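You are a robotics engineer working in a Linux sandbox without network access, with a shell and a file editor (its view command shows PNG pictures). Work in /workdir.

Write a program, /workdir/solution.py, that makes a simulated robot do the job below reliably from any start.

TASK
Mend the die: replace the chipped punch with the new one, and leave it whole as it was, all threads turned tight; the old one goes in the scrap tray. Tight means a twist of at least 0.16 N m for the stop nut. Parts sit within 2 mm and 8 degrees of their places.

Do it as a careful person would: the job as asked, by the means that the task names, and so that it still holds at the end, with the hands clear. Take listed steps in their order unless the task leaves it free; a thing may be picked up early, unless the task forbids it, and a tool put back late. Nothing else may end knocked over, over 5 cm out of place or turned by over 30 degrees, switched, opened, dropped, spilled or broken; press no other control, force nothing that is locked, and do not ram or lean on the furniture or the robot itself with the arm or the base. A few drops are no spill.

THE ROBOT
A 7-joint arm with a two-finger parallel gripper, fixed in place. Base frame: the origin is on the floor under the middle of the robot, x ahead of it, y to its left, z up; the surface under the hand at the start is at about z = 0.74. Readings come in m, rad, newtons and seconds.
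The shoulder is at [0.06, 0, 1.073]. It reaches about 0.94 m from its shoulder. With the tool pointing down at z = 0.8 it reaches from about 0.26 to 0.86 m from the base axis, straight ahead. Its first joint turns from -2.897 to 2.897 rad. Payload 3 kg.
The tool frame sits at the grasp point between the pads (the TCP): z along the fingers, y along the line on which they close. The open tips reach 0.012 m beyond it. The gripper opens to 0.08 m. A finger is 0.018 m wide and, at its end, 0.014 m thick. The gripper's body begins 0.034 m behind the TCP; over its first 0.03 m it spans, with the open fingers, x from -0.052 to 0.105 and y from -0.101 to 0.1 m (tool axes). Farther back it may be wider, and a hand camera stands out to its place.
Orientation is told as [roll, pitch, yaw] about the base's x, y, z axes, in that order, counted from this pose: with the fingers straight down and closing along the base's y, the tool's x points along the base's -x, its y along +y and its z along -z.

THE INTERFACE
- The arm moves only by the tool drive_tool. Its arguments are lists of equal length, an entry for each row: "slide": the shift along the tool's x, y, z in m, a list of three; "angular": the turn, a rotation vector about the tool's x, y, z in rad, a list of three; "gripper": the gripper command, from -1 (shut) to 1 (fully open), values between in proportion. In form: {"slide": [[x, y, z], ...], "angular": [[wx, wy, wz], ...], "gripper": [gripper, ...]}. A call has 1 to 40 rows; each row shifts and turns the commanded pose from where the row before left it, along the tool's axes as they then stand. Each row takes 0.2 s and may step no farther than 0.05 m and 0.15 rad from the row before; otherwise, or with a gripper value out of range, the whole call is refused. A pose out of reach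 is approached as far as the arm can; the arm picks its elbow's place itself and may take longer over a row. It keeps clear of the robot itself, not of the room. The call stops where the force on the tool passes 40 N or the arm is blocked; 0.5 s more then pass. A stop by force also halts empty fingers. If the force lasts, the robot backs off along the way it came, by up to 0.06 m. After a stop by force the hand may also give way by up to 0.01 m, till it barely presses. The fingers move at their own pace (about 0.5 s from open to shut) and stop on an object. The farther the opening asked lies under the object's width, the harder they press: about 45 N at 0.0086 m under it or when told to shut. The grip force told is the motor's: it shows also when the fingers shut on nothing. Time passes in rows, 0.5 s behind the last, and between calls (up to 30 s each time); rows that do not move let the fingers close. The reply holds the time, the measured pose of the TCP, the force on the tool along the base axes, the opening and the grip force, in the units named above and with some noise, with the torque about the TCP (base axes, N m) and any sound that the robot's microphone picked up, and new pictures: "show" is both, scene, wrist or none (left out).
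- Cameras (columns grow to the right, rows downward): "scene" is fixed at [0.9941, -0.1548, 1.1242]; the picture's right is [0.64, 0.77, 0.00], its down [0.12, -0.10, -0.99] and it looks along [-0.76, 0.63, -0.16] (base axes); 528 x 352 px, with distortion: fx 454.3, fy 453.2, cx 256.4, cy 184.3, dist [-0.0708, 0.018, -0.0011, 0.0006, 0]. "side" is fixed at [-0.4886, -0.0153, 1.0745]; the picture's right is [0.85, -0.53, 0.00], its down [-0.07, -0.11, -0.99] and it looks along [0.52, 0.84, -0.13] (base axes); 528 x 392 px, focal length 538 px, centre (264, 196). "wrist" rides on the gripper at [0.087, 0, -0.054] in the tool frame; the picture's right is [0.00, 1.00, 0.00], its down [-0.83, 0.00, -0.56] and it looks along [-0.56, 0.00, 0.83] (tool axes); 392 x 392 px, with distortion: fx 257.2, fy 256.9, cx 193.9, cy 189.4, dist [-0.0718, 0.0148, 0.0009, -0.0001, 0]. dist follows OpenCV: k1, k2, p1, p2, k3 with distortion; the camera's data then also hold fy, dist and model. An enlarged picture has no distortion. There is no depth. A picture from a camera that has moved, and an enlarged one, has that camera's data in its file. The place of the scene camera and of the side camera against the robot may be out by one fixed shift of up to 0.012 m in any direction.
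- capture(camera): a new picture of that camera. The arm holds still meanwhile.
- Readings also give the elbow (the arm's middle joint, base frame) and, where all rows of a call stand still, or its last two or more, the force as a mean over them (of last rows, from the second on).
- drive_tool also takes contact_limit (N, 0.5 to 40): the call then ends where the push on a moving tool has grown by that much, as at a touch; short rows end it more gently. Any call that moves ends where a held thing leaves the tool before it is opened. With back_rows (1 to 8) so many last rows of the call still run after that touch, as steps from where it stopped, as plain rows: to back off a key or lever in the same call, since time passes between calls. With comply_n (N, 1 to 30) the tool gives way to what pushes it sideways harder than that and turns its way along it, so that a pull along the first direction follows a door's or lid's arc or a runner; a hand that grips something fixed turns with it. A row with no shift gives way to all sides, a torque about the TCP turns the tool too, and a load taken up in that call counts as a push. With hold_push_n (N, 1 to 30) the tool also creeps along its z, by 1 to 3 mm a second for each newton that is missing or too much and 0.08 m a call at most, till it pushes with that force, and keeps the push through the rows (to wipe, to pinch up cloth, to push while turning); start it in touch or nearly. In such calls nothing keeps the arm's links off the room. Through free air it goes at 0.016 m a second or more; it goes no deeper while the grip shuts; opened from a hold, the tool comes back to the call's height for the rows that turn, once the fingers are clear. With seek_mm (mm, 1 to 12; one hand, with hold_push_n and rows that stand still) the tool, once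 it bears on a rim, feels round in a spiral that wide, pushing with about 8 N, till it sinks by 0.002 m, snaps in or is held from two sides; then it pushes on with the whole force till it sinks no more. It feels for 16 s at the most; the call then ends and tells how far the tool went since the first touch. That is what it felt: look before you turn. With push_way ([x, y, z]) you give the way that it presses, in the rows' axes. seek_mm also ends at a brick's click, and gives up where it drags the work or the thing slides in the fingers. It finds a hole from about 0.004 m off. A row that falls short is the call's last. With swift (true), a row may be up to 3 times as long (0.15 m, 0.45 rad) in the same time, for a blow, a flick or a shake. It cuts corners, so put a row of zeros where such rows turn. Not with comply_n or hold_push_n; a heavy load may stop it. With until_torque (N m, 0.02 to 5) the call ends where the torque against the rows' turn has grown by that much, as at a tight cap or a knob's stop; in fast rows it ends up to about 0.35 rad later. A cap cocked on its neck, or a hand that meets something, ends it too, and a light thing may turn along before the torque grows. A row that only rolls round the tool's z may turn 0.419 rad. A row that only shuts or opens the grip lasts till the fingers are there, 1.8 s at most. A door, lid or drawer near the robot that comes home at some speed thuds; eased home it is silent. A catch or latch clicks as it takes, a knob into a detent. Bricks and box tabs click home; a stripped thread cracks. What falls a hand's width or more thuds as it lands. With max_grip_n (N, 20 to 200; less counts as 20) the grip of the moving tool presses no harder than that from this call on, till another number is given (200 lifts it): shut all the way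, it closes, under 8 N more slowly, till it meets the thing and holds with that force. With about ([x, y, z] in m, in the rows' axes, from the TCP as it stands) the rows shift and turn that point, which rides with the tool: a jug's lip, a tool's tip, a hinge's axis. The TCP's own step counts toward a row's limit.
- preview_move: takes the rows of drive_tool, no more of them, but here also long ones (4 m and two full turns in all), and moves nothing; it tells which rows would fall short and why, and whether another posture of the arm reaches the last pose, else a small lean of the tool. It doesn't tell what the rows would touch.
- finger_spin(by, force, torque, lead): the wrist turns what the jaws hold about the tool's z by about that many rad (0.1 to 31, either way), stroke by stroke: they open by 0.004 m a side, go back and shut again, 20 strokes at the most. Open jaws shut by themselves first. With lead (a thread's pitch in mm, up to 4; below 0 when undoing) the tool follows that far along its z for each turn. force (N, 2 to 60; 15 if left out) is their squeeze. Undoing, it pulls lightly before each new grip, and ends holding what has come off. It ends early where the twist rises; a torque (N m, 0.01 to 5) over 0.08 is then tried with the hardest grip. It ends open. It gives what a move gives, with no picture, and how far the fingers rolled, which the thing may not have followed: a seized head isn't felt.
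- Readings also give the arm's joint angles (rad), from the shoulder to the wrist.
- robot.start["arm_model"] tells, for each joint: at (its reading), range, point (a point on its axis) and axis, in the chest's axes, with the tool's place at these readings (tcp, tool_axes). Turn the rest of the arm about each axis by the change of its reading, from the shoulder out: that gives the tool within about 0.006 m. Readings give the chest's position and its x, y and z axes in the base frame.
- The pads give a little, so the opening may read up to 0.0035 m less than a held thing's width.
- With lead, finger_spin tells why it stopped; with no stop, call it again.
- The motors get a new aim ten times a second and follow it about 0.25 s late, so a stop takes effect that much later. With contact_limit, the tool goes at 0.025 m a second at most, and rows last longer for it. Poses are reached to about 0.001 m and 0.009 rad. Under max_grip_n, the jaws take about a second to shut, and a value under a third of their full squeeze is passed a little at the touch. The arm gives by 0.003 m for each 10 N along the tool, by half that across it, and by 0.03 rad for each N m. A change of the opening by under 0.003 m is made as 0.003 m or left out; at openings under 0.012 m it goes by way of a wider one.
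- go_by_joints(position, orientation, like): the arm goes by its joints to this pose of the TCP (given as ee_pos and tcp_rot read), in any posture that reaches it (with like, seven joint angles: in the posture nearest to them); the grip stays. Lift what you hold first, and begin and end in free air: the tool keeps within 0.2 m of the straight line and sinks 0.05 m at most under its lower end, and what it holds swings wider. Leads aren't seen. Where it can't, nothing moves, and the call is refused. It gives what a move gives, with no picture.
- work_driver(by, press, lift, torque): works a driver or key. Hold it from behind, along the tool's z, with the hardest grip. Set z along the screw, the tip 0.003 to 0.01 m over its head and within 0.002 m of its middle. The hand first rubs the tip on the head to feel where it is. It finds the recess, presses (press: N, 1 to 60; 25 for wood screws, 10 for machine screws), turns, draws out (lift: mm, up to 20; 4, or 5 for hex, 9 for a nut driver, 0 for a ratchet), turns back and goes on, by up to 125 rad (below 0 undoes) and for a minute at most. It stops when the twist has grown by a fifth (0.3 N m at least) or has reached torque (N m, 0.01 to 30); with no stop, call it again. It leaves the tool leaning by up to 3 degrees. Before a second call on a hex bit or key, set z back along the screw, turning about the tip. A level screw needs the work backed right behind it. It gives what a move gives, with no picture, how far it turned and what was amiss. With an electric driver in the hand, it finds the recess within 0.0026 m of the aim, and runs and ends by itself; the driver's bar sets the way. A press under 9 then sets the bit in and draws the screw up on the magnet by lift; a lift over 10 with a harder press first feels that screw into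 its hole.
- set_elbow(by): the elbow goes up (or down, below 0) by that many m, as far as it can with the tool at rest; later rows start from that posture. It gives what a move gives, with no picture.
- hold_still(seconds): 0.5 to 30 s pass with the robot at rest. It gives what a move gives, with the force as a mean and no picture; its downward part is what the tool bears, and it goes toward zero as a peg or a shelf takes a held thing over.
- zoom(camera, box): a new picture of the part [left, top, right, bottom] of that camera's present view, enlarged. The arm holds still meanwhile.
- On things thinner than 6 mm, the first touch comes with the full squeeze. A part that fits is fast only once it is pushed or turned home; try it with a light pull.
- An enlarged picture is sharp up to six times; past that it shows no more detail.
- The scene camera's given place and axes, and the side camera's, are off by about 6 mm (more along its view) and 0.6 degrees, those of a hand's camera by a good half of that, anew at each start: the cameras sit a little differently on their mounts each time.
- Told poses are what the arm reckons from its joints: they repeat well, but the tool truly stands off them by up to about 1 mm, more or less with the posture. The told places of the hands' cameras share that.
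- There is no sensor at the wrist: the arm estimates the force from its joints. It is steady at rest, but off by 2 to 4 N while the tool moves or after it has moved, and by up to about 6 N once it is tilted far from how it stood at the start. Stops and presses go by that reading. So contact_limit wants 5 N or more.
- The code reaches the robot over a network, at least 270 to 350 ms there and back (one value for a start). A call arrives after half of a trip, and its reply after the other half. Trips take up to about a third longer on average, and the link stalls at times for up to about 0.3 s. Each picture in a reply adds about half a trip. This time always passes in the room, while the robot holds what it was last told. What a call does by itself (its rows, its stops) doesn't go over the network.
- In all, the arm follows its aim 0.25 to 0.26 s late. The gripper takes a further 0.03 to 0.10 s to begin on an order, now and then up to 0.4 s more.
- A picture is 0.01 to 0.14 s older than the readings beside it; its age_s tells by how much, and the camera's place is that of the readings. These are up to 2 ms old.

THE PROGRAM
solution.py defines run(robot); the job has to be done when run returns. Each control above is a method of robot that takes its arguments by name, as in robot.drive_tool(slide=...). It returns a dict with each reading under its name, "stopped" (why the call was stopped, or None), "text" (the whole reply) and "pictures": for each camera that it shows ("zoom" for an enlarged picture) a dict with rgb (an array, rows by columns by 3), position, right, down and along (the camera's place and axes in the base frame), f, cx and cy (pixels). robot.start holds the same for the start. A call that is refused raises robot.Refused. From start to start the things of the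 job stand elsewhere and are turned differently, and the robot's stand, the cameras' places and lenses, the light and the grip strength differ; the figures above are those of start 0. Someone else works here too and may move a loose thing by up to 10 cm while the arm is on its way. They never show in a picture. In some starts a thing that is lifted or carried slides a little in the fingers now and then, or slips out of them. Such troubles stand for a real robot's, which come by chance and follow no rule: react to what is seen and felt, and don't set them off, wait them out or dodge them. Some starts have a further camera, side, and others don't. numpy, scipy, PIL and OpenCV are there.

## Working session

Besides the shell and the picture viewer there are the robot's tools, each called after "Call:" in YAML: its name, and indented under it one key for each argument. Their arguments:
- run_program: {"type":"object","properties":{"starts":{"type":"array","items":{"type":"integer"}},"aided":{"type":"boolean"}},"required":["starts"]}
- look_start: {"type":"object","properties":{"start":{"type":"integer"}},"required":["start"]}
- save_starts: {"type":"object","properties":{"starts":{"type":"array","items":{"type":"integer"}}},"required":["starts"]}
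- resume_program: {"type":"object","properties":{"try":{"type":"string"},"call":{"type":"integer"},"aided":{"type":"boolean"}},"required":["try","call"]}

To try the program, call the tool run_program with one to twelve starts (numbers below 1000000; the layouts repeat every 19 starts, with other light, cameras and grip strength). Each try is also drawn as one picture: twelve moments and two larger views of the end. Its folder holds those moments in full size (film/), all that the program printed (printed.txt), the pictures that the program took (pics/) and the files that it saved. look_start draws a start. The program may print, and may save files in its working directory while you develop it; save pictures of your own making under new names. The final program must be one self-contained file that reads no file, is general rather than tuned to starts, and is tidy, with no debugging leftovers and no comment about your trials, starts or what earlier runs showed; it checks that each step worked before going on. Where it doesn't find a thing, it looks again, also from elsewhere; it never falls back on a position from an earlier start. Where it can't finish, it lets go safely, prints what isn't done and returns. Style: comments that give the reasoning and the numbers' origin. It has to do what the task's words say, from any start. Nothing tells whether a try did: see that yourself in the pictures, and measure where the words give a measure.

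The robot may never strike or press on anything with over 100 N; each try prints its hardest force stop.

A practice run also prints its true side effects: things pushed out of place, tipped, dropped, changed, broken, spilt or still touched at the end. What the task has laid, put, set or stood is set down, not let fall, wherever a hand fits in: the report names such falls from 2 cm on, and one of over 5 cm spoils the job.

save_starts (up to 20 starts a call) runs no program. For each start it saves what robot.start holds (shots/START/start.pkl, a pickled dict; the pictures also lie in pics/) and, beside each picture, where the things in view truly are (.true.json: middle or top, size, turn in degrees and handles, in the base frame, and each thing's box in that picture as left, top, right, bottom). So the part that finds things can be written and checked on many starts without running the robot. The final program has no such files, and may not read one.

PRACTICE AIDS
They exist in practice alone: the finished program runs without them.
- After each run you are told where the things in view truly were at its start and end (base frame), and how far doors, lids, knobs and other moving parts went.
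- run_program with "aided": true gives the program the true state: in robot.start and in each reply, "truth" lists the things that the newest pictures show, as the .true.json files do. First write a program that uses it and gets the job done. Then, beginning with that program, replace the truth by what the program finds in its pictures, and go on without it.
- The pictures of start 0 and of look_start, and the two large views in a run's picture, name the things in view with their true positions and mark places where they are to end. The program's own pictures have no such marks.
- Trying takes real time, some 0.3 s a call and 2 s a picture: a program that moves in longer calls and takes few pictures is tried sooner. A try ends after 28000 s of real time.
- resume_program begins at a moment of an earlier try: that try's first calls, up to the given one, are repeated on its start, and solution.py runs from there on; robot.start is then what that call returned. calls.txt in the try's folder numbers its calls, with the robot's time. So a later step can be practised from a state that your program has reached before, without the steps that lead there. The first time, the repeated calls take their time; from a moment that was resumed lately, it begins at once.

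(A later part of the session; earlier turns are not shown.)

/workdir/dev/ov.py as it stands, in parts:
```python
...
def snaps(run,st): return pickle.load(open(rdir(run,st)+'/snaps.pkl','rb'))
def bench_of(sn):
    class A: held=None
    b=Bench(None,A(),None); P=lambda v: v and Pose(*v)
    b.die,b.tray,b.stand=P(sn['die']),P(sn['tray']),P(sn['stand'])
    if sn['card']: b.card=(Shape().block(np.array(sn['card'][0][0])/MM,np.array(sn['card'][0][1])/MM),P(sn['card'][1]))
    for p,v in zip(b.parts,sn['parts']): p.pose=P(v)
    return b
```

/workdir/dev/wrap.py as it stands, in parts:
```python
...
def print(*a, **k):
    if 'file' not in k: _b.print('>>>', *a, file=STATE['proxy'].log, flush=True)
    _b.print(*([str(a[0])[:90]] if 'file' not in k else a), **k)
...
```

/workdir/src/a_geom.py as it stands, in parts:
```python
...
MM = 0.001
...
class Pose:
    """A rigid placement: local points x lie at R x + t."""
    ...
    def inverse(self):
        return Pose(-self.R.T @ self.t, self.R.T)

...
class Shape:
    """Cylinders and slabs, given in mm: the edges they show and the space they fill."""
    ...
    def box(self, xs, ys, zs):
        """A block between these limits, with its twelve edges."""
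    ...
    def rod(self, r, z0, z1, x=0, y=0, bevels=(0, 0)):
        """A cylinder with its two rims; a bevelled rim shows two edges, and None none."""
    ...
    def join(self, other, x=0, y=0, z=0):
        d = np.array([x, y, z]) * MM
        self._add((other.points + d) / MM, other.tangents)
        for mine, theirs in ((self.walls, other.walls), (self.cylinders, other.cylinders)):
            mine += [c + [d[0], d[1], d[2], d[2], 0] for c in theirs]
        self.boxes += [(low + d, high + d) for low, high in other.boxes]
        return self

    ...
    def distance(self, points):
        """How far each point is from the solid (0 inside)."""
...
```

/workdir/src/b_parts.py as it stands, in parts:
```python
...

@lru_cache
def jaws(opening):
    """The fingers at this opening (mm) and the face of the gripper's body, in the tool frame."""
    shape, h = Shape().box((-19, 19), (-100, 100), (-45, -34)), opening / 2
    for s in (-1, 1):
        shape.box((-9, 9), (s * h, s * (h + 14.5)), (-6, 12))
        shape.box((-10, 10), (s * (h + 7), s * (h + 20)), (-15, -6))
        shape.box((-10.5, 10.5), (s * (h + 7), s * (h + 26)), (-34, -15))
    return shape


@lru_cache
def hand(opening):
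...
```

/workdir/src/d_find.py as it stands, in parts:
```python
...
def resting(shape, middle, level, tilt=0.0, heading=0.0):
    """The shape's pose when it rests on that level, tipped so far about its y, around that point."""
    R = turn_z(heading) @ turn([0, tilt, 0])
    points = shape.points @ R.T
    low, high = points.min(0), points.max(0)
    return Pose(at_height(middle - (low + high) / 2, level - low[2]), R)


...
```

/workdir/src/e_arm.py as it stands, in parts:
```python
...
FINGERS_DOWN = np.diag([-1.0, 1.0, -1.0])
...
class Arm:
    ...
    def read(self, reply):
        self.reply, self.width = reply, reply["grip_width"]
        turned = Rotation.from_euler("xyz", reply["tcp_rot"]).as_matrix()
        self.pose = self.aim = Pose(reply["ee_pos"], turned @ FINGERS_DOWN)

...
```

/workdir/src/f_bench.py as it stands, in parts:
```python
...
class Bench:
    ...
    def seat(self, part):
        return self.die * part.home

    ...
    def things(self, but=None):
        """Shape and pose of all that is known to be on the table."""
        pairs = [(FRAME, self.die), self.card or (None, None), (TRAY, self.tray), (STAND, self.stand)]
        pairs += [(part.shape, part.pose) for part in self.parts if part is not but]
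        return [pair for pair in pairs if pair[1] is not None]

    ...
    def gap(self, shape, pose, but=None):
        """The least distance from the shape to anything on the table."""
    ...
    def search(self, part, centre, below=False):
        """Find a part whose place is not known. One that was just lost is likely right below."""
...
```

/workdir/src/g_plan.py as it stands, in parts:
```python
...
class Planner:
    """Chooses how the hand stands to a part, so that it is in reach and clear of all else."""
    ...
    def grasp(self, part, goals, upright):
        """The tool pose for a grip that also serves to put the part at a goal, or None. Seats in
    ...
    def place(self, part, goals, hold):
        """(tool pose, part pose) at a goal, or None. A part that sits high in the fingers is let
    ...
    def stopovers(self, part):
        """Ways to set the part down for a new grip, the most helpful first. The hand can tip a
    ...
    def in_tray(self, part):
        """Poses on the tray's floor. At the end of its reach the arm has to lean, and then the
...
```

```bash
cd /workdir && cat src/h_job.py
```

```text
# ---------------------------------------------------------------- the job

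PITCH = 1.25  # mm a turn: 8.7 mm of thread in the seven turns that a nut takes
THREAD_START = 7.2 * MM  # how far above its seat a loose nut rests on its stud
TIGHT = 0.16


class Job:
    def __init__(self, robot):
        self.robot = robot
        self.arm = Arm(robot)
        self.eye = Eye(robot, self.arm)
        self.bench = Bench(robot, self.arm, self.eye)
        self.planner = Planner(self.bench)

    def steps(self):
        bench = self.bench
        steps = [("find the die, the tray and the new punch", self.survey, ())]
        steps += [(f"take off the {part.name}", self.park, (part,)) for part in (*bench.nuts, bench.plate, bench.pad)]
        steps += [("put the chipped punch in the scrap tray", self.scrap, (bench.old,))]
        steps += [(f"fit the {part.name}", self.seat, (part,)) for part in (bench.new, bench.pad, bench.plate)]
        steps += [(f"screw the {nut.name} tight", self.screw_on, (nut,)) for nut in bench.nuts]
        return steps + [("check the tray", self.inspect_tray, ()), ("check the die", self.inspect_die, ())]

    def survey(self):
        bench = self.bench
        if bench.die is None:
            bench.find_die()
        bench.search(bench.new, bench.die([0, 0.03, 0]))
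        if bench.tray is None:
            bench.find_tray(bench.die([0, 0.03, 0]))

    def park(self, part):
        self.bring(part, lambda: self.planner.free_spots(part))

    def scrap(self, part):
        self.bring(part, lambda: self.planner.in_tray(part))

    def seat(self, part, above=0.0):
        self.bring(part, lambda: [(0, self.bench.seat(part).shifted(above * UP))], exact=True)

    # ---- moving a part

    def bring(self, part, goals, exact=False):
        """Move the part to one of the goals. If no one grip serves both ends, as for a part that
        lies on its side, it goes by way of a free spot and is gripped anew."""
        arm, bench = self.arm, self.bench
        ways = [goals, *self.planner.stopovers(part)]
        last_seen, tries = arm.pose.t, 0
        for _ in range(12):
            try:
                if not arm.held:
                    if part.pose is None:
                        bench.search(part, last_seen, below=True)
                    if part is bench.old and bench.scrapped(part):
                        return
                    self.take(part, ways, exact)
                    tries = 0
                # A grip that has failed twice, or that is askew for a seat, is given up.
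                tries += 1
                if self.put(part, ways, exact, tries > 2):
                    return
            except Trouble as trouble:
                print(f"{part.name}: {trouble}")
                last_seen = arm.pose.t
                self.withdraw()
        raise Unfinished(f"the {part.name} would not go to its place")

    def take(self, part, ways, exact):
        """Pick the part up, with a grip that serves the first of the ways that it can."""
        arm, bench = self.arm, self.bench
        seated = part.near(bench.seat(part), 12 * MM, 0.1)
        grasps = (self.planner.grasp(part, way(), seated or exact and way is ways[0]) for way in ways)
        tool, expected = next(filter(None, grasps), None), part.pose
        if tool is None:
            part.pose = None  # a new look may show that it lies otherwise
            raise Trouble("there is no room to grip it")
        arm.rise(TRAVEL)
        arm.opening = part.opening
        arm.travel(tool.shifted(HOVER))
        bench.see(part, 0.015)
        if not part.near(expected, 4 * MM, 0.15):
            raise Trouble("it has shifted")
        if arm.lower(part.pose * expected.inverse() * tool, 4 * MM, 10):
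            raise Trouble("the fingers touched something on the way down")
        if seated and part in bench.nuts:
            self.unscrew(part)
        else:
            arm.grip(0, 40)
        arm.held, arm.hold, part.pose = part, arm.pose.inverse() * part.pose, None
        self.see_hold()
        arm.rise(arm.aim.t[2] + 0.03, 5 * MM)  # slowly while it may still be in a bore or on posts
        arm.rise(TRAVEL)

    def holding(self):
        """The pads give by up to 3.5 mm; any other opening means that the grip is not on the part."""
        return self.arm.held and -4.5 * MM < self.arm.width - self.arm.held.width < 2.5 * MM

    def see_hold(self):
        """Measure how the part sits in the fingers, as it may have slid."""
        arm, part = self.arm, self.arm.held
        if not self.holding():
            raise Trouble("it is not in the fingers")
        pose = arm.pose * arm.hold
        view = self.eye.look(pose(part.middle), 1.1 * part.radius + 0.01, self.bench.things())
        pose, score = fit([view], part.shape, [pose], (0, 0, 8 * MM), (MM, MM, 3 * MM, 0.05, 0.05, 0.05))
        if score > FOUND:
            arm.hold = arm.pose.inverse() * pose

    def put(self, part, ways, exact, give_up):
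        """Set the held part down. Returns whether it is seen at its goal."""
        arm, bench = self.arm, self.bench
        self.see_hold()
        askew = exact and (Pose(R=FINGERS_DOWN) * arm.hold).tilt > 0.12
        for way in ways[1:] if give_up or askew else ways:
            plan = self.planner.place(part, way(), arm.hold)
            if plan:
                break
        else:
            raise Unfinished(f"there is no room to set the {part.name} down")
        tool, goal = plan
        exact &= way is ways[0]
        arm.travel(tool, down=False)
        if not exact:
            self.check_spot(part, goal)
        arm.go(tool.shifted(0.03 * UP), 0.02)  # the deepest seat is 24 mm
        self.see_hold()
        if exact:
            goal = bench.sight_die() * goal
        tool = goal * arm.hold.inverse()
        arm.go(tool.shifted(0.028 * UP))
        touched = arm.lower(tool.shifted(-0.008 * UP))
        if exact and arm.pose.t[2] - tool.t[2] > 2 * MM:
            self.feel_in(tool)
        short = arm.pose.t[2] - tool.t[2]
        if not touched or short > (2 * MM if exact else 6 * MM):
            raise Trouble(f"it stopped {short / MM:.1f} mm above its place")
        self.release()
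        arm.go(arm.aim.shifted(HOVER), 0.01)
        part.pose = goal
        bench.see(part, 0.008)
        return way is ways[0] and (not exact or part.near(goal, 2 * MM, 0.1))

    def check_spot(self, part, goal):
        """Things may have been moved since they were last seen: look before going down."""
        bench, tray = self.bench, self.bench.tray
        if norm(goal.t - tray.t) < 0.06:
            view = self.eye.look(tray.t, 0.1, [(FRAME, bench.die), *bench.load()])
            pose, score = fit([view], TRAY, [tray], (0.008, 0.008, 0), (0.01, 0.01, 0, 0, 0, 0.05))
            if score < FOUND or norm(pose.t - tray.t) > 0.008:
                bench.find_tray(tray.t)
                raise Trouble("the tray has been moved")
            return
        view, hidden = bench.survey()
        spots = [spot for colour in (None, VIVID) for spot in bench.sightings(view, hidden, colour, 0.02)]
        if spots and part.shape.distance(goal.inverse()(spots)).min() < 0.035:
            self.planner.shunned.append(goal.t)
            raise Trouble("the spot for it is not bare")

    def feel_in(self, tool):
        """The part bears on the rim of its seat: feel round for the way in."""
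        self.arm.drive([self.arm.aim] * 3, hold_push_n=10, seek_mm=4)

    def release(self):
        arm, part = self.arm, self.arm.held
        part.pose, arm.held = arm.pose * arm.hold, None
        arm.grip(part.opening)

    def withdraw(self):
        """Back straight up from whatever went wrong."""
        arm = self.arm
        if arm.held and not self.holding():
            part, arm.held = arm.held, None
            arm.grip(part.opening)
        arm.rise(min(arm.aim.t[2] + 0.03, TRAVEL), 5 * MM)
        arm.rise(TRAVEL)

    # ---- threads

    def onto_nut(self, nut):
        """Measure how high the nut stands on its stud and bring the open fingers around it."""
        arm = self.arm
        view = self.eye.look(nut.pose(nut.middle), 0.028, self.bench.things(but=nut))
        pose, score = fit([view], NUT, [nut.pose], (0, 0, 8 * MM), (0.3 * MM, 0.3 * MM, 3 * MM, 0, 0, 0))
        nut.pose = pose if score > FOUND else None
        if nut.pose is None:
            raise Trouble("it is not seen on its stud")
        arm.go(Pose(pose([0, 0, nut.grip + nut.depth]), pointing_down(arm.aim.heading)))

    def spin(self, nut, way, torque):
        """One run of strokes; way is 1 to screw on and -1 to undo. Returns why it stopped."""
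        arm = self.arm
        arm.read(self.robot.finger_spin(by=31 * way, force=15, torque=torque, lead=PITCH * way))
        arm.opening = nut.opening
        return arm.reply["stopped"]

    def twist(self, angle, rate=0.04):
        """Turn the hand about its axis; clockwise from above is positive."""
        self.arm.go(self.arm.aim * Pose(R=turn_z(angle)), turn_step=rate)

    def unscrew(self, nut):
        """Ends with the nut off its thread and in the fingers."""
        arm = self.arm
        arm.grip(0)  # only the hardest grip breaks a tight nut loose
        self.twist(-0.8)
        for _ in range(8):
            self.spin(nut, -1, 1.0)
            if arm.width < nut.width + 2.5 * MM:
                arm.grip(0, 40)
                nut.pose = Pose(arm.pose([0, 0, nut.grip + nut.depth]), nut.pose.R)
                return
            self.onto_nut(nut)
        raise Unfinished(f"the {nut.name} does not come off")

    def screw_on(self, nut):
        """A nut that will not run down is taken off and started anew."""
        for _ in range(3):
            self.seat(nut, THREAD_START)
            try:
                self.run_down(nut)
                return
            except Trouble as trouble:
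                print(f"{nut.name}: {trouble}")
            finally:
                self.arm.grip(nut.opening)
                self.withdraw()
        raise Unfinished(f"the {nut.name} is not tight")

    def run_down(self, nut):
        arm, seat = self.arm, self.bench.seat(nut)
        if arm.lower(Pose(nut.pose([0, 0, nut.grip + nut.depth]), pointing_down(arm.aim.heading)), 4 * MM, 10):
            raise Trouble("the fingers touched something on the way down")
        for _ in range(6):
            stop = self.spin(nut, 1, 0.25)
            self.onto_nut(nut)
            # The spinning stops short of tight, so the last turn is made with the hardest grip.
            if stop and nut.pose.t[2] < seat.t[2] + 2 * MM and self.tighten(nut) >= TIGHT + 0.02:
                return
        raise Trouble("it does not run down to its stop")

    def tighten(self, nut):
        """Turn the nut with the hardest grip till the pads slip, and return the twist that it
        held. The wrist's own friction is read with open fingers and taken off."""
        arm = self.arm

        def torque():
            readings = []
            for _ in range(12):
                self.twist(0.04)
                readings.append(arm.reply["torque"][2])
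            return np.mean(readings)

        centre = nut.pose([0, 0, nut.grip + nut.depth])
        arm.go(Pose(centre, pointing_down(azimuth(centre) + 2.6)))
        self.twist(0.1)
        free = torque()
        arm.grip(0)
        self.twist(1.5)
        loaded = torque()
        print(f"{nut.name}: twist {loaded - free:.3f} N m at a grip of {arm.reply['finger_force']} N")
        arm.grip(nut.opening)
        return loaded - free

    # ---- the end

    def inspect_tray(self):
        """The tray may have been moved since; if the punch is not in it, it is put there again."""
        bench = self.bench
        bench.find_tray(bench.tray.t)
        with suppress(Trouble):
            if bench.old.pose and bench.view_from(bench.old.pose.t, 0.3, [(0, 0.3), (3.1, 0), (3.1, -0.35)]):
                bench.see(bench.old, 0.015)
        self.scrap(bench.old)

    def inspect_die(self):
        """The plate lies level under both nuts only if punch and pad are home beneath it."""
        bench = self.bench
        bench.view_from(bench.die([0, 0, 0.1]), 0.2, [(0, 0.6), (3.1, 0)])
        shift = bench.sight_die()
        for part in (bench.plate, *bench.nuts):
            part.pose = bench.seat(part)
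            bench.see(part, 0.004)
            if not part.near(shift * bench.seat(part), 2 * MM, np.radians(8)):
                raise Unfinished(f"the {part.name} is out of place")

    def carry_out(self, step, arguments):
        """Do one step; after a mishap that it has not dealt with itself, begin it anew."""
        for _ in range(3):
            try:
                return step(*arguments)
            except Trouble as trouble:
                reason = trouble
                self.withdraw()
        raise Unfinished(reason)

    def stand_clear(self):
        """Set down what is still in the fingers, on a free spot or else right below, and lift the
        hand well above the die."""
        arm = self.arm
        self.withdraw()
        if arm.held:
            with suppress(Trouble, Unfinished):
                self.park(arm.held)
        if arm.held:
            arm.lower(Pose(at_height(arm.aim.t, TABLE), arm.aim.R))
            self.release()
        arm.rise(TRAVEL + 0.06)


def run(robot):
    job = Job(robot)
    steps = job.steps()
    mishaps = (Trouble, Unfinished, robot.Refused)
    try:
        while steps:
            job.carry_out(*steps[0][1:])
            steps.pop(0)
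        print("The die is mended.")
    except mishaps as reason:
        print(f"Stopped: {reason}. Not done: {'; '.join(step[0] for step in steps)}.")
    with suppress(*mishaps):
        job.stand_clear()
```

```bash
cd /workdir && cat dev/wrap.py dev/flip.py dev/drop.py dev/ov.py dev/t17.py dev/t18.py dev/t20.py dev/t21.py dev/tr.py dev/stats.py; ls runs | tail -30; nproc; cp -r src /workdir/dev/src_022
```

```text
# ======== development wrapper
import pickle as _pickle, sys as _sys, traceback as _tb
np.set_printoptions(precision=4, suppress=True, linewidth=200)
STATE = {}
class _Proxy:
    def __init__(s, r): s._r = r; s.start = r.start; s.Refused = r.Refused; s.truths = list(r.start.get('truth') or []); s.last = None; s.n = 0; s.log = open('trace.txt', 'w')
    def __getattr__(s, k):
        f = getattr(s._r, k)
        def call(**kw):
            r = f(**kw); s.n += 1
            if r.get('truth'): s.truths += r['truth']; s.last = r['truth']
            who = [fr.name for fr in _tb.extract_stack()[:-1] if fr.name not in ('<module>', 'run', '_run', 'g', '_logged', 'look', 'drive', 'bring')][-4:]
            if 'ee_pos' in r:
                print(s.n, k, '/'.join(who), {a: b for a, b in kw.items() if a not in ('slide', 'angular', 'gripper')}, 't', r['clock'], r['ee_pos'], r['tcp_rot'], 'F', r['ft_force'], 'M', r['torque'], 'w', r['grip_width'], r['finger_force'], r['stopped'],
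                      {a: b for a, b in r.items() if a not in ('clock','ee_pos','tcp_rot','ft_force','torque','grip_width','finger_force','stopped','text','truth','pictures','elbow','joint angles','chest position','chest axes','mean force',"joints allow a turn about the tool's z of",'stops so far')}, file=s.log, flush=True)
            else: print(s.n, k, '/'.join(who), r.get('would fall short', ''), file=s.log, flush=True)
            if k == 'zoom': s.picture = r['pictures']['zoom']
            return r
        return call
_LOG = []
_look = Eye.look
def _logged(self, point=None, radius=0.0, blockers=()):
    v = _look(self, point, radius, blockers)
    names = {id(b): a for a, b in globals().items() if isinstance(b, Shape)}
    pic = dict(self.robot.picture); pic['rgb'] = cv2.imencode('.png', np.ascontiguousarray(pic['rgb']))[1]
    _LOG.append(dict(n=self.robot.n, tag=_sys._getframe(1).f_code.co_name, pic=pic, p=self.arm.pose.t, R=self.arm.pose.R, w=self.arm.width, mount=(self.mount.t, self.mount.R), grey=v.grey,
                     point=point, radius=radius, truth=self.robot.last, blockers=[(names.get(id(s)), q.t, q.R) for s, q in blockers], fits=[]))
    v.entry = _LOG[-1]
    return v
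Eye.look = _logged
_fit = fit
def fit(views, shape, guesses, reach, slack):
    pose, score = _fit(views, shape, guesses, reach, slack)
    names = {id(b): a for a, b in globals().items() if isinstance(b, Shape)}
    for v in views:
        if hasattr(v, 'entry'): v.entry['fits'].append((names.get(id(shape)), pose.t, pose.R, score, guesses[0].t, guesses[0].R))
    if hasattr(views[0], 'entry'):
        d = guesses[0].inverse() * pose
        print('   fit', _sys._getframe(1).f_code.co_name, names.get(id(shape)), f'{score:.2f}', 'at', pose.t, 'moved', np.round((pose.t - guesses[0].t) * 1000, 1), 'tilt', round(np.degrees(pose.tilt), 1), 'turn', np.round(np.degrees(turn_vector(d.R)), 1), file=STATE['proxy'].log, flush=True)
    return pose, score
_init = Job.__init__
def _keep(self, robot): _init(self, robot); STATE['job'] = self; STATE['proxy'] = robot
Job.__init__ = _keep
import builtins as _b
def print(*a, **k):
    if 'file' not in k: _b.print('>>>', *a, file=STATE['proxy'].log, flush=True)
    _b.print(*([str(a[0])[:90]] if 'file' not in k else a), **k)
_SNAPS = []
def _snap(job, name):
    b, a = job.bench, job.arm
    P = lambda p: p and (p.t.tolist(), p.R.tolist())
    _SNAPS.append(dict(name=name, n=job.robot.n, die=P(b.die), tray=P(b.tray), stand=P(b.stand), card=b.card and ([x.tolist() for x in b.card[0].boxes[0]], P(b.card[1])),
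                       parts=[P(p.pose) for p in b.parts], mount=P(job.eye.mount), grey=None if job.eye.grey is None else job.eye.grey.tolist(), opening=a.opening, told=P(job.eye.told),
                       held=b.parts.index(a.held) if a.held else None, hold=P(a.hold)))
    print('--- step', name, file=STATE['proxy'].log, flush=True)
_steps = Job.steps
def _stepped(self):
    def wrapf(name, f):
        def g(*a): _snap(self, name); return f(*a)
        return g
    return [(name, wrapf(name, f), a) for name, f, a in _steps(self)]
Job.steps = _stepped
_run = run
def run(robot):
    try: _run(_Proxy(robot))
    finally:
        _pickle.dump(_LOG, open('log.pkl', 'wb'))
        b = STATE['job'].bench
        _pickle.dump({k: (v.t, v.R) for k, v in dict(die=b.die, card=b.card and b.card[1], tray=b.tray, stand=b.stand).items() if v}, open('state.pkl', 'wb'))
        _pickle.dump(_SNAPS, open('snaps.pkl', 'wb'))

# ---- practice only: turn parked discs upside down, then let the job go on
def _flip(job, part):
    pl, keep = job.planner, Planner.stopovers
    Planner.stopovers = lambda self, p: [partial(self.free_spots, p, (np.pi / 2, np.pi / 2 - 0.12, np.pi / 2 - 0.24))]
    take = Job.take
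    class Done(Exception): pass
    def _take(self, p, *a):
        if p.pose.tilt > 3: raise Done
        take(self, p, *a)
    Job.take = _take
    try: job.bring(part, lambda: pl.free_spots(part, (np.pi - 0.4, np.pi - 0.7)))
    except Done: print('FLIPPED ' + part.name)
    finally: Planner.stopovers, Job.take = keep, take
_search = Bench.search
def _told(self, part, *a, **k):
    _search(self, part, *a, **k)
    print(f'  found {np.round(self.die.inverse()(part.pose.t) / MM)} tilt {np.degrees(part.pose.tilt):.0f}')
Bench.search = _told
_steps2 = Job.steps
def _with(self):
    s = _steps2(self)
    return s[:7] + [('flip pad', _flip, (self, self.bench.pad))] + s[7:9] + [('flip nut', _flip, (self, self.bench.nuts[0]))] + s[9:]
Job.steps = _with

# ---- practice only: let each part go once above its seat
_rise = Arm.rise
_DROPPED = set()
def _dropping(self, z, step=0.025):
    job = STATE['job']; part = self.held
    if part and _sys._getframe(1).f_code.co_name == 'take' and part.name not in _DROPPED and part is not job.bench.new:
        rng = np.random.default_rng(int(job.robot.start['pictures']['wrist']['rgb'].sum()) + len(_DROPPED))
        _DROPPED.add(part.name); h = rng.uniform(0.02, 0.045)
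        _rise(self, self.aim.t[2] + h, 5 * MM)
        self.grip(part.opening)
        raise Trouble(f'DROP from {h / MM:.0f} mm')
    _rise(self, z, step)
Arm.rise = _dropping
_search = Bench.search
def _told(self, part, *a, **k):
    _search(self, part, *a, **k)
    print(f'   {part.name} at', ) if False else None
    print(f'  found {np.round(self.die.inverse()(part.pose.t) / MM)} tilt {np.degrees(part.pose.tilt):.0f}')
Bench.search = _told
_steps2 = Job.steps
Job.steps = lambda self: _steps2(self)[:6]
import pickle,glob,sys,os,time
for f in sorted(glob.glob('src/*.py')): exec(open(f).read())
np.set_printoptions(precision=4,suppress=True,linewidth=160)
def draw(view,items,k=2,crop=None,label=None):
    im=cv2.resize(view.rgb[:,:,::-1],None,fx=k,fy=k,interpolation=cv2.INTER_CUBIC)
    for shape,pose in items:
        _,px,_=view.outline(shape,pose)
        for u,v in px: cv2.circle(im,(int(((u+.5)*k-.5)*16),int(((v+.5)*k-.5)*16)),12,(0,0,255),-1,cv2.LINE_AA,4)
    if label: cv2.putText(im,label,(3,14),0,0.45,(0,255,255),1)
    return im
def sheet(ims,cols,out='pics/a.png'):
    h=max(i.shape[0] for i in ims); w=max(i.shape[1] for i in ims)
    M=np.zeros((h*((len(ims)+cols-1)//cols),w*cols,3),np.uint8)
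    for i,im in enumerate(ims): M[(i//cols)*h:(i//cols)*h+im.shape[0],(i%cols)*w:(i%cols)*w+im.shape[1]]=im
    cv2.imwrite(out,M)
def load(run): return pickle.load(open(sorted(glob.glob(f'runs/{run}*'))[-1]+'/log.pkl','rb'))
def mkview(e):
    p=dict(e['pic']); p['rgb']=cv2.imdecode(p['rgb'],-1)
    bl=[(jaws(round(e['w']/MM)),Pose(e['p'],e['R']))]+[(globals()[n],Pose(t,R)) for n,t,R in e['blockers'] if n]
    return View(p,Pose(*e['mount']),bl,e['grey'])
def rdir(run,st): return f'runs/{run}_start{st}'
def log(run,st): return pickle.load(open(rdir(run,st)+'/log.pkl','rb'))
def state(run,st): return {k:Pose(*v) for k,v in pickle.load(open(rdir(run,st)+'/state.pkl','rb')).items()}
def snaps(run,st): return pickle.load(open(rdir(run,st)+'/snaps.pkl','rb'))
def bench_of(sn):
    class A: held=None
    b=Bench(None,A(),None); P=lambda v: v and Pose(*v)
    b.die,b.tray,b.stand=P(sn['die']),P(sn['tray']),P(sn['stand'])
    if sn['card']: b.card=(Shape().block(np.array(sn['card'][0][0])/MM,np.array(sn['card'][0][1])/MM),P(sn['card'][1]))
    for p,v in zip(b.parts,sn['parts']): p.pose=P(v)
    return b
exec(open('dev/ov.py').read())
import re
def one(d):
    run,st=re.search(r'(\d+)_start(\d+)',d).groups(); S=snaps(run,st); b=bench_of(S[1]); b.new.pose=None; out=[]
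    for e in [e for e in log(run,st) if e['tag'] in('any_pose','examine') and e['n']<=S[1]['n']][:5]:
        class E:
            def look(s,*a): return mkview(e)
        b.eye=E(); p,s=b.any_pose(b.new,e['point'])
        out.append(f"{s:.2f} "+(f"z{p.t[2]:.3f} t{np.degrees(p.tilt):.0f}" if p else ''))
    return f'{st}: '+' | '.join(out)
from multiprocessing import Pool
with Pool(6) as p:
    for l in p.map(one,sorted(glob.glob('runs/01[89]_start*'))): print(l)
exec(open('dev/ov.py').read())
sn=[s for s in snaps('019',112) if 'fit the new' in s['name']][0]
b=bench_of(sn); pl=Planner(b); part=b.new
part.pose=Pose([0.841,0.271,0.74]); t=time.time()
for nm,way,up in (('seat',[(0,b.seat(part))],True),('spot',pl.free_spots(part),False)):
    g=pl.grasp(part,way,up); print(nm,g and (g.t,np.degrees(np.pi-g.tilt),wrap(g.heading-azimuth(g.t))),time.time()-t)
exec(open('dev/ov.py').read())
def one(a):
    st,name,tilt,xy,hd=a
    sn=[s for s in snaps('020',st) if 'fit the backing' in s['name']][0]
    b=bench_of(sn); pl=Planner(b); part=dict(pad=b.pad,nut=b.nuts[0],new=b.new)[name]
    part.pose=resting(part.shape,b.die([*xy,0]),b.die.t[2],tilt,hd); t=time.time(); p0=part.pose
    ways=[lambda:[(0,b.seat(part))],*pl.stopovers(part)]
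    for i,w in enumerate(ways):
        g=pl.grasp(part,w(),i==0)
        if g:
            hold=g.inverse()*part.pose
            for k,w2 in enumerate(ways):
                p=pl.place(part,w2(),hold)
                if p: break
            return f'{a} way {i}/{k} lean {np.degrees(np.pi-g.tilt):.0f} -> {np.degrees(np.pi-p[0].tilt):.0f} tilt {np.degrees(p[1].tilt):.0f} grip {np.round(hold([0,0,part.grip])/MM,1)} {time.time()-t:.0f}s'
    return f'{a} NONE {time.time()-t:.0f}s'
from multiprocessing import Pool
with Pool(6) as p:
    for l in p.map(one,[(st,n,t,xy,hd) for st,xy in((99,(-0.15,0.03)),(131,(-0.16,-0.02))) for n in('pad','nut') for t,hd in((np.pi,0),(np.pi/2,0.3),(np.pi/2,2.0),(np.pi/2,3.6))],1): print(l)
exec(open('dev/ov.py').read())
ims=[]
for st,shape in ((9,'NUT'),(12,'PAD')):
    for e in log('022',st):
        if e['tag']=='any_pose' and e['fits'][0][0]==shape and e['fits'][1][3]>0.72:
            v=mkview(e); f=e['fits'][1]; c=v.project(f[1]).astype(int)
            for items in ([],[(globals()[shape],Pose(f[1],f[2]))]):
                im=draw(v,items,2); ims.append(im[max(c[1]*2-130,0):c[1]*2+170,max(c[0]*2-150,0):c[0]*2+150])
            break
sheet(ims,4)
import sys,re
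run,st=sys.argv[1:3]; pat=sys.argv[3]; A=int(sys.argv[4]); B=int(sys.argv[5])
L=open(f'runs/{run}_start{st}/trace.txt').read().split('\n')
def short(l):
    l=re.sub(r"\{\}|None|drive_tool |zoom |; the commanded pose is now the measured one",'',l)
    l=re.sub(r" M \[[^\]]*\]",'',l) if len(sys.argv)<7 else l
    l=l.replace('the force on the tool changed by as much as was asked','TOUCH').replace(', ',',')
    return re.sub(r' +',' ',l)[:230]
last=-1
for i,l in enumerate(L):
    if re.search(pat,l):
        for k in range(max(i-A,last+1),min(i+B+1,len(L))):
            if 'preview_move' not in L[k] and not re.match(r'\d+ zoom',L[k]): print(short(L[k]))
            last=k
        print('..')
import re,sys,glob,collections,numpy as np
R=collections.defaultdict(list)
for run in sys.argv[1:]:
  for d in sorted(glob.glob(f'runs/{run}_start*')):
    st=d.split('start')[1]
    for l in open(d+'/trace.txt'):
        m=re.match(r'\s+fit (\w+) (\w+) ([\d.]+) at .* moved \[(.*?)\] tilt ([\d.]+) turn \[(.*?)\]',l)
        if m: R[m[1],m[2]].append((float(m[3]),np.linalg.norm(np.array(m[4].split(),float)),np.linalg.norm(np.array(m[6].split(),float)[:2]),st))
        if 'feel_in' in l: R['seek',''].append((0,0,0,st))
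for k,v in sorted(R.items()):
    s=sorted(v); mv=sorted(v,key=lambda x:-x[1]); tv=sorted(v,key=lambda x:-x[2])
    print(*k,len(v),'low',[(a[0],a[3]) for a in s[:4]],'moved',[(round(float(a[1]),1),a[3]) for a in mv[:4]] if k[0].startswith(('see','sight')) else '', [(round(float(a[2]),1),a[3]) for a in tv[:3]] if k[0]=='see_hold' else '')
019_start113
019_start76
019_start80
019_start83
019_start90
019_start91
019_start92
019_start93
019_start94
019_start95
020_start102
020_start111
020_start112
020_start131
020_start83
020_start93
020_start95
020_start99
021_start1
021_start10
021_start11
021_start14
021_start2
021_start3
021_start6
021_start9
022_start1
022_start12
022_start4
022_start9
2
```

```bash
cd /workdir && python - <<'EOF'
p='src/b_parts.py'; s=open(p).read()
old=s[s.index('@lru_cache\ndef hand'):]
new='''@lru_cache
def hand(opening):
    """The jaws with the rest of the gripper, the camera on its stalk, and the wrist."""
    shape = Shape().join(jaws(opening))
    for half, zs in ((23, (-62, -45)), (26, (-85, -62)), (33, (-105, -85))):
        shape.box((-half, half), (-101, 101), zs)
    shape.box((-54, -26), (-22, 22), (-85, -45))  # plug
    shape.box((26, 50), (-8, 8), (-100, -80)).box((50, 77), (-8, 8), (-92, -68))  # stalk
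    shape.box((76, 113), (-14, 14), (-83, -46))  # camera
    shape.box((-95, 0), (-40, 40), (-140, -105))  # the knob on the last link
    return shape.box((-48, 48), (-48, 48), (-160, -105)).box((-65, 65), (-65, 65), (-290, -160))
'''
s=s.replace(old,new); open(p,'w').write(s)
EOF
cat > dev/t22.py <<'EOF'
exec(open('dev/ov.py').read())
import re
def one(d):
    run,st=re.search(r'(\d+)_start(\d+)',d).groups(); S=snaps(run,st); out=[]; t=time.time()
    for sn in S:
        b=bench_of(sn); pl=Planner(b)
        if 'scrap tray' in sn['name'] and 'put' in sn['name']: part,goal,up=b.old,lambda:pl.in_tray(b.old),True
        elif 'fit the new' in sn['name']: part,goal,up=b.new,lambda:[(0,b.seat(b.new))],None
        else: continue
        if part.pose is None: out.append('nopose'); continue
        ways=[goal,*pl.stopovers(part)]
        for i,w in enumerate(ways):
            g=pl.grasp(part,w(),up or i==0)
            if g:
                hold=g.inverse()*part.pose
                for k,w2 in enumerate(ways):
                    p=pl.place(part,w2(),hold)
                    if p: break
                out.append(f'way {i}/{k} lean {np.degrees(np.pi-g.tilt):.0f}->{np.degrees(np.pi-p[0].tilt):.0f} tilt {np.degrees(part.pose.tilt):.0f}->{np.degrees(p[1].tilt):.0f}'); break
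        else: out.append('NONE')
    return f'{st}({int(st)%19}): '+' | '.join(out)+f' {time.time()-t:.0f}s'
from multiprocessing import Pool
with Pool(2) as p:
    for l in p.imap(one,sorted(glob.glob('runs/018_start*')+glob.glob('runs/019_start*')+glob.glob('runs/020_start*'))): print(l,flush=True)
EOF
OMP_NUM_THREADS=1 timeout 560 python dev/t22.py
```

```text
58(1): way 0/0 lean 0->0 tilt 0->0 | way 0/0 lean 0->0 tilt 0->0 1s
59(2): way 0/0 lean 0->0 tilt 0->0 | way 0/0 lean 0->0 tilt 0->0 0s
60(3): way 0/0 lean 0->0 tilt 0->0 | way 0/0 lean 0->0 tilt 0->0 0s
61(4): way 0/0 lean 0->0 tilt 0->0 | way 2/2 lean 3->3 tilt 77->77 3s
62(5): way 0/0 lean 0->0 tilt 0->0 | way 0/0 lean 0->0 tilt 0->0 0s
63(6): way 0/0 lean 0->0 tilt 0->0 | way 0/0 lean 0->0 tilt 0->0 0s
65(8): way 0/0 lean 0->0 tilt 0->0 | way 0/0 lean 0->0 tilt 0->0 0s
66(9): way 0/0 lean 0->0 tilt 0->0 | way 0/0 lean 0->0 tilt 0->0 1s
67(10): way 0/0 lean 0->0 tilt 0->0 | way 0/0 lean 0->0 tilt 0->0 0s
68(11): way 0/0 lean 0->0 tilt 0->0 | way 0/0 lean 0->0 tilt 0->0 1s
69(12): way 0/0 lean 0->9 tilt 0->9 | way 0/0 lean 0->0 tilt 0->0 0s
70(13): way 0/0 lean 0->0 tilt 0->0 | way 0/0 lean 0->0 tilt 0->0 1s
109(14): way 0/0 lean 0->0 tilt 0->0 | way 0/0 lean 0->0 tilt 0->0 0s
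112(17): way 0/0 lean 0->0 tilt 0->0 | NONE 5s
113(18): way 0/0 lean 0->0 tilt 0->0 | way 0/0 lean 0->0 tilt 0->0 0s
76(0): way 0/0 lean 0->9 tilt 0->9 | way 0/0 lean 0->0 tilt 0->0 0s
80(4): way 0/0 lean 0->0 tilt 0->0 | way 2/2 lean 3->3 tilt 77->77 3s
83(7): way 0/0 lean 0->0 tilt 0->0 | way 1/0 lean 16->16 tilt 0->0 1s
90(14): way 0/0 lean 0->0 tilt 0->0 | way 0/0 lean 0->0 tilt 0->0 0s
91(15): way 0/0 lean 0->0 tilt 0->0 | way 0/0 lean 0->0 tilt 0->0 1s
92(16): way 0/0 lean 0->0 tilt 0->0 | way 1/0 lean 8->8 tilt 0->0 1s
93(17):  0s
94(18): way 0/0 lean 0->0 tilt 0->0 | way 0/0 lean 0->0 tilt 0->0 1s
95(0):  0s
102(7): way 0/0 lean 0->0 tilt 0->0 | way 1/0 lean 16->16 tilt 0->0 1s
111(16): way 0/0 lean 0->0 tilt 0->0 | way 1/0 lean 8->8 tilt 0->0 1s
112(17): way 0/0 lean 0->0 tilt 0->0 | way 1/0 lean 12->12 tilt 0->0 1s
131(17): way 0/0 lean 0->0 tilt 0->0 | way 1/0 lean 12->12 tilt 0->0 1s
83(7): way 0/0 lean 0->0 tilt 0->0 | way 1/0 lean 16->16 tilt 0->0 1s
93(17): way 0/0 lean 0->0 tilt 0->0 | way 1/0 lean 12->12 tilt 0->0 1s
95(0): way 0/0 lean 0->9 tilt 0->9 | way 0/0 lean 0->0 tilt 0->0 1s
99(4): way 0/0 lean 0->0 tilt 0->0 | way 2/2 lean 4->3 tilt 76->77 3s
```

```bash
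cd /workdir && awk '/--- step fit the new/,/--- step fit the backing/' runs/020_start99/trace.txt | grep -E "fit (see|any)|>>>|release" | cut -c1-200; cat > dev/t23.py <<'EOF'
exec(open('dev/ov.py').read())
def chain(b,part,goal):
    pl=Planner(b); ways=[goal,*pl.stopovers(part)]; out=[]
    for n in range(5):
        for i,w in enumerate(ways):
            g=pl.grasp(part,w(),i==0)
            if g: break
        else: return out+['NONE']
        hold=g.inverse()*part.pose; p0=part.pose; part.pose=None
        askew=(Pose(R=FINGERS_DOWN)*hold).tilt>0.12
        for k,w2 in list(enumerate(ways))[int(askew):]:
            p=pl.place(part,w2(),hold)
            if p: break
        out.append(f'way {i}/{k} lean {np.degrees(np.pi-g.tilt):.0f}->{np.degrees(np.pi-p[0].tilt):.0f} tilt {np.degrees(p0.tilt):.0f}->{np.degrees(p[1].tilt):.0f}')
        part.pose=p[1]
        if 0<part.pose.tilt<0.8: part.pose=resting(part.shape,part.pose(part.middle),b.die.t[2])
        if k==0: break
    return out
if __name__=='__main__':
  for run,st in (('018',61),('019',80),('020',99)):
    sn=[s for s in snaps(run,st) if 'fit the new' in s['name']][0]; b=bench_of(sn); t=time.time()
    print(st,chain(b,b.new,lambda:[(0,b.seat(b.new))]),time.time()-t)
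EOF
OMP_NUM_THREADS=1 python dev/t23.py
```

```text
   fit see PUNCH 0.72 at [0.7091 0.2521 0.748 ] moved [-0.4 -0.1 -0. ] tilt 76.7 turn [-0.   0.3  0. ]
   fit see_hold PUNCH 0.77 at [0.7089 0.2518 0.748 ] moved [-0.2 -0.3 -0. ] tilt 76.7 turn [-0. -0. -0.]
   fit see_hold PUNCH 0.76 at [0.7096 0.2517 0.9087] moved [ 0.6  0.4 -0.6] tilt 77.0 turn [-0.2  0.4  0. ]
   fit see_hold PUNCH 0.76 at [0.4205 0.4598 0.7788] moved [-0.1 -0.2  0.5] tilt 77.3 turn [ 0.2  0.1 -0. ]
194 drive_tool seat/put/release/grip {'max_grip_n': 200} t 682.2 [0.4516, 0.4599, 0.7636] [-0.002, 0.15, 0.0] F [-0.4, -1.0, 0.7] M [0.02, -0.05, 0.09] w 0.0377 0.1 None {}
   fit see PUNCH 0.72 at [0.4222 0.4609 0.7477] moved [ 0.7  0.5 -0.1] tilt 76.6 turn [ 0.1 -0.6 -0. ]
   fit see PUNCH 0.57 at [0.4223 0.4608 0.7478] moved [ 0.1 -0.1  0.1] tilt 76.7 turn [-0.1  0.2  0. ]
   fit see_hold PUNCH 0.61 at [0.4223 0.4609 0.7477] moved [ 0.   0.2 -0.1] tilt 76.5 turn [ 0.  -0.2 -0. ]
   fit see_hold PUNCH 0.73 at [0.4231 0.4614 0.9129] moved [ 0.2 -0.2 -0.6] tilt 76.5 turn [-0.  -0.2  0. ]
   fit see_hold PUNCH 0.74 at [0.4387 0.4603 0.7703] moved [-0.2  0.1 -0. ] tilt 0.3 turn [ 0.   0.1 -0. ]
215 drive_tool seat/put/release/grip {'max_grip_n': 200} t 719.6 [0.4361, 0.4604, 0.7759] [0.009, -0.487, -0.002] F [-1.2, 0.2, 0.8] M [-0.22, -0.16, 0.05] w 0.0381 0.0 None {}
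   fit see PUNCH 0.82 at [0.4392 0.4611 0.7405] moved [-0.4  0.8  0.5] tilt 0.1 turn [0.1 0.  0. ]
   fit see PUNCH 0.75 at [0.4396 0.4611 0.7406] moved [ 0.5 -0.   0.1] tilt 0.4 turn [ 0.1 -0.4 -0. ]
   fit see_hold PUNCH 0.77 at [0.4393 0.4611 0.7406] moved [-0.3 -0.  -0. ] tilt 0.3 turn [ 0.1 -0.2 -0. ]
   fit see_hold PUNCH 0.79 at [0.4389 0.4615 0.8876] moved [ 0.2  0.2 -0.5] tilt 0.2 turn [ 0.1  0.1 -0. ]
   fit see_hold PUNCH 0.74 at [0.6096 0.4608 0.8164] moved [ 0.  -0.4  0.5] tilt 0.3 turn [-0.1  0.  -0. ]
237 drive_tool seat/put/release/grip {'max_grip_n': 200} t 754.6 [0.6102, 0.4604, 0.8231] [-0.003, -0.005, 0.524] F [0.3, 0.1, -0.1] M [-0.23, -0.13, 0.17] w 0.0381 0.1 None {}
   fit see PUNCH 0.78 at [0.6102 0.4608 0.7863] moved [0.7 0.5 0.3] tilt 0.0 turn [0.  0.2 0. ]
61 ['way 2/2 lean 3->3 tilt 77->77', 'way 1/1 lean 17->60 tilt 77->0', 'way 0/0 lean 0->0 tilt 0->0'] 4.034162521362305
80 ['way 2/2 lean 3->3 tilt 77->77', 'way 1/1 lean 17->60 tilt 77->0', 'way 0/0 lean 0->0 tilt 0->0'] 4.093109130859375
99 ['way 2/2 lean 4->3 tilt 76->77', 'way 1/1 lean 17->60 tilt 77->0', 'way 0/0 lean 0->0 tilt 0->0'] 4.284848690032959
```

```bash
cd /workdir && awk '/--- step fit the new/,/--- step fit the backing/' runs/020_start99/trace.txt | grep -E "take/lower|put/lower" | cut -c1-160; cat > dev/t24.py <<'EOF'
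exec(open('dev/t23.py').read().split('if __name__')[0])
import re
sn=[s for s in snaps('020',99) if 'fit the new' in s['name']][0]; b=bench_of(sn)
b.new.pose=None
L=open('runs/020_start99/trace.txt').read().split('--- step fit the new')[1].split('--- step')[0].split('\n')
for l in L:
    if re.search('take/lower|put/lower',l):
        m=re.search(r't [\d.]+ (\[.*?\]) (\[.*?\])',l); tool=Pose(eval(m[1]),Rotation.from_euler('xyz',eval(m[2])).as_matrix()@FINGERS_DOWN)
        h=hand(38); print(np.degrees(np.pi-tool.tilt).round(), 'table',(tool(h.points)[:,2].min()-b.die.t[2])/MM, 'things',b.gap(h,tool)/MM, 'x-axis z',tool.R[2,0].round(2))
print(b.die.t,b.die.heading,[p.pose and b.die.inverse()(p.pose.t) for p in b.parts])
EOF
python dev/t24.py; sed -i 's/x//;t' /dev/null; git -C /workdir status 2>/dev/null | head -1
```

```text
181 drive_tool carry_out/seat/take/lower {'contact_limit': 10} t 658.7 [0.735, 0.2667, 0.7635] [0.0, 0.147, 0.524] F [1.1, -1.3, 0.6] M [-0.03, -0.01, 0.05] w 0
193 drive_tool carry_out/seat/put/lower {'contact_limit': 6} t 680.8 [0.4522, 0.4605, 0.7637] [-0.002, 0.15, 0.0] F [-0.5, -1.9, 1.5] M [-0.05, -0.18, 0.14] w 0
202 drive_tool carry_out/seat/take/lower {'contact_limit': 10} t 696.7 [0.4559, 0.4606, 0.7592] [0.005, 0.85, 0.0] F [0.1, -2.2, 1.0] M [-0.08, -0.11, -0.09] w 
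214 drive_tool carry_out/seat/put/lower {'contact_limit': 6} t 718.2 [0.4354, 0.4611, 0.7756] [0.009, -0.487, -0.002] F [-1.5, 0.0, 1.1] M [-0.16, -0.18, 0.06] 
223 drive_tool carry_out/seat/take/lower {'contact_limit': 10} t 733.3 [0.4393, 0.4608, 0.7771] [0.0, 0.0, -0.002] F [-1.1, -0.6, 0.4] M [-0.11, -0.26, 0.14] w 
235 drive_tool carry_out/seat/put/lower {'contact_limit': 6} t 750.0 [0.6099, 0.4607, 0.8439] [-0.002, 0.0, 0.522] F [-0.1, -1.3, 0.6] M [-0.16, 0.16, 0.09] w 0
8.0 table 10.3000163934025 things 0.0 x-axis z 0.15
9.0 table 10.415283479860648 things 30.12651431441848 x-axis z 0.15
49.0 table 4.401851802630641 things 0.0 x-axis z 0.75
28.0 table 20.517673828170935 things 43.278188617817534 x-axis z -0.47
0.0 table 25.08883606069978 things 42.77605101089199 x-axis z 0.0
0.0 table 91.82186010535843 things 12.576764807114085 x-axis z 0.0
[0.6096 0.4604 0.74  ] -1.5704450423138492 [array([-0.0003, -0.1097,  0.0004]), array([-0.0701, -0.1107,  0.0005]), array([ 0.139 , -0.1098, -0.0003]), array([-0.1399, -0.1097,  0.0002]), array([0.3345, 0.0209, 0.0044]), None]sed: couldn't edit /dev/null: not a regular file
```

```bash
cd /workdir && python - <<'EOF'
p='src/b_parts.py'; s=open(p).read()
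old=s[s.index("    shape.box((-95, 0)"):]
new='''    shape.box((-90, -40), (-25, 25), (-137, -107))  # the knob on the last link
    return shape.rod(46, -160, -105).rod(60, -290, -160)
'''
s=s.replace(old,new); open(p,'w').write(s)
EOF
cat > dev/t25.py <<'EOF'
exec(open('dev/ov.py').read())
import re
for st in (1,12,4,9):
    sn=snaps('022',st)[-1]; b=bench_of(sn)
    for p in b.parts: p.pose=None
    for l in open(f'runs/022_start{st}/trace.txt'):
        if re.search('blocked|force on the tool passed|passed',l) and 'drive_tool' in l:
            m=re.search(r't [\d.]+ (\[.*?\]) (\[.*?\])',l); tool=Pose(eval(m[1]),Rotation.from_euler('xyz',eval(m[2])).as_matrix()@FINGERS_DOWN)
            h=hand(40); print(st,l.split()[2][-30:],np.degrees(np.pi-tool.tilt).round(), 'table %.1f'%((tool(h.points)[:,2].min()-b.die.t[2])/MM), 'things %.1f'%(b.gap(h,tool)/MM), re.search(r'F \[.*?\]',l)[0], l.strip()[-90:][:50])
EOF
python dev/t25.py | awk 'NR<=40'; python dev/t24.py | head -6; OMP_NUM_THREADS=1 python dev/t23.py
```

```text
1 carry_out/_flip/put/go 52.0 table 42.3 things 0.0 F [2.3, 0.9, -2.4]  arm was blocked (hand on something outside); the 
1 carry_out/_flip/put/go 52.0 table 50.3 things 0.0 F [2.2, -0.3, -1.7]  arm was blocked (hand on something outside); the 
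1 carry_out/_flip/put/go 52.0 table 43.6 things 0.0 F [1.1, 1.0, -0.7]  arm was blocked (hand on something outside); the 
1 carry_out/_flip/put/go 52.0 table 43.3 things 0.0 F [2.8, 0.6, -1.5]  arm was blocked (hand on something outside); the 
1 carry_out/_flip/put/go 52.0 table 43.3 things 0.0 F [2.5, 0.7, -1.5]  arm was blocked (hand on something outside); the 
1 carry_out/_flip/put/go 52.0 table 51.8 things 0.0 F [3.0, 2.3, 0.0]  arm was blocked (hand on something outside); the 
1 carry_out/_flip/put/go 52.0 table 51.5 things 0.0 F [1.9, -0.3, -0.9]  arm was blocked (hand on something outside); the 
1 carry_out/_flip/put/go 52.0 table 42.7 things 0.0 F [1.9, 0.8, -2.0]  arm was blocked (hand on something outside); the 
1 carry_out/_flip/put/go 52.0 table 50.6 things 0.0 F [2.6, -0.2, -1.8]  arm was blocked (hand on something outside); the 
1 carry_out/_flip/put/go 52.0 table 51.2 things 0.0 F [2.5, -0.5, -1.7]  arm was blocked (hand on something outside); the 
1 carry_out/_flip/put/go 52.0 table 42.3 things 0.0 F [2.6, -0.1, -0.2]  arm was blocked (hand on something outside); the 
1 carry_out/_flip/put/go 52.0 table 51.5 things 0.0 F [2.1, -0.5, -1.3]  arm was blocked (hand on something outside); the 
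12 carry_out/_flip/put/lower 42.0 table 14.5 things 0.0 F [-0.1, 0.4, -0.7]  arm was blocked (hand on something outside); the 
4 carry_out/_flip/put/go 54.0 table 46.7 things 0.0 F [0.1, -1.6, 0.4]  arm was blocked (hand on something outside); the 
4 carry_out/_flip/put/lower 48.0 table 35.7 things 0.0 F [0.4, 0.3, 1.3]  arm was blocked (hand on something outside); the 
4 carry_out/_flip/put/go 54.0 table 56.4 things 1.4 F [0.4, -0.4, -1.0]  arm was blocked (hand on something outside); the 
4 carry_out/_flip/put/go 54.0 table 56.2 things 1.6 F [0.8, 0.4, 0.0]  arm was blocked (hand on something outside); the 
4 carry_out/_flip/put/go 54.0 table 57.1 things 0.0 F [-2.6, 3.0, 4.4]  44 N (the readings are from after the stop); the 
4 carry_out/_flip/put/go 54.0 table 48.2 things 0.0 F [1.2, -0.2, 1.6]  arm was blocked (hand on something outside); the 
4 carry_out/_flip/put/go 55.0 table 50.7 things 0.0 F [-1.7, 0.1, -1.5]  50 N (the readings are from after the stop); the 
4 carry_out/_flip/put/lower 48.0 table 28.4 things 0.0 F [0.1, 0.4, 0.3]  arm was blocked (hand on something outside); the 
4 carry_out/_flip/put/go 54.0 table 56.3 things 1.5 F [-0.2, -0.1, 0.9]  arm was blocked (hand on something outside); the 
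4 carry_out/_flip/put/lower 48.0 table 27.4 things 0.0 F [-0.5, -1.5, 0.0]  arm was blocked (hand on something outside); the 
4 carry_out/_flip/put/go 54.0 table 47.5 things 0.0 F [0.3, -1.3, 0.6]  arm was blocked (hand on something outside); the 
8.0 table 10.3000163934025 things 0.0 x-axis z 0.15
9.0 table 10.415283479860648 things 30.12651431441848 x-axis z 0.15
49.0 table 4.401851802630641 things 0.0 x-axis z 0.75
28.0 table 20.517673828170935 things 43.278188617817534 x-axis z -0.47
0.0 table 25.08883606069978 things 42.77605101089199 x-axis z 0.0
0.0 table 91.82186010535843 things 12.576764807114085 x-axis z 0.0
61 ['way 2/2 lean 1->1 tilt 77->77', 'way 1/1 lean 17->60 tilt 77->0', 'way 0/0 lean 0->0 tilt 0->0'] 3.925400733947754
80 ['way 2/2 lean 5->5 tilt 77->77', 'way 1/1 lean 17->60 tilt 77->0', 'way 0/0 lean 0->0 tilt 0->0'] 3.9781429767608643
99 ['way 2/2 lean 4->5 tilt 76->77', 'way 1/1 lean 17->60 tilt 77->0', 'way 0/0 lean 0->0 tilt 0->0'] 4.335042953491211
```

```bash
cd /workdir && cat >> dev/t24.py <<'EOF'
tool=Pose([0.4559, 0.4606, 0.7592],Rotation.from_euler('xyz',[0.005, 0.85, 0.0]).as_matrix()@FINGERS_DOWN); h=hand(38)
names={id(v):k for k,v in globals().items() if isinstance(v,Shape)}
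for o,w in b.things():
    rel=w.inverse()*tool; d=o.distance(rel(h.points)); i=d.argmin()
    s=f'{names.get(id(o))} {d.min()/MM:.1f} at tool {np.round(h.points[i]/MM)}'
    if len(o.points):
        q=rel.inverse()(o.points); d=h.distance(q); s+=f' | {d.min()/MM:.1f} at tool {np.round(q[d.argmin()]/MM)}'
    print(s)
EOF
python dev/t24.py | tail -9
```

```text
FRAME 0.0 at tool [ -66.  -25. -137.] | 0.0 at tool [ -59.   23. -126.]
None 139.4 at tool [ -60.   -4. -290.]
TRAY 184.2 at tool [ -33. -101. -104.] | 184.8 at tool [ -81. -279. -110.]
STAND 91.2 at tool [ -33. -101. -104.] | 90.5 at tool [-108. -147. -127.]
NUT 11.6 at tool [-54.   0. -45.] | 5.6 at tool [-43.  -0. -39.]
NUT 14.5 at tool [-19.  59. -34.] | 14.0 at tool [-29.  57. -25.]
PLATE 17.3 at tool [-19. -99. -34.] | 17.3 at tool [-32. -90. -22.]
PAD 28.6 at tool [-19. 100. -35.] | 28.2 at tool [-33. 123. -26.]
PUNCH 233.2 at tool [ -33. -101. -104.] | 233.0 at tool [ -97. -322. -143.]
```

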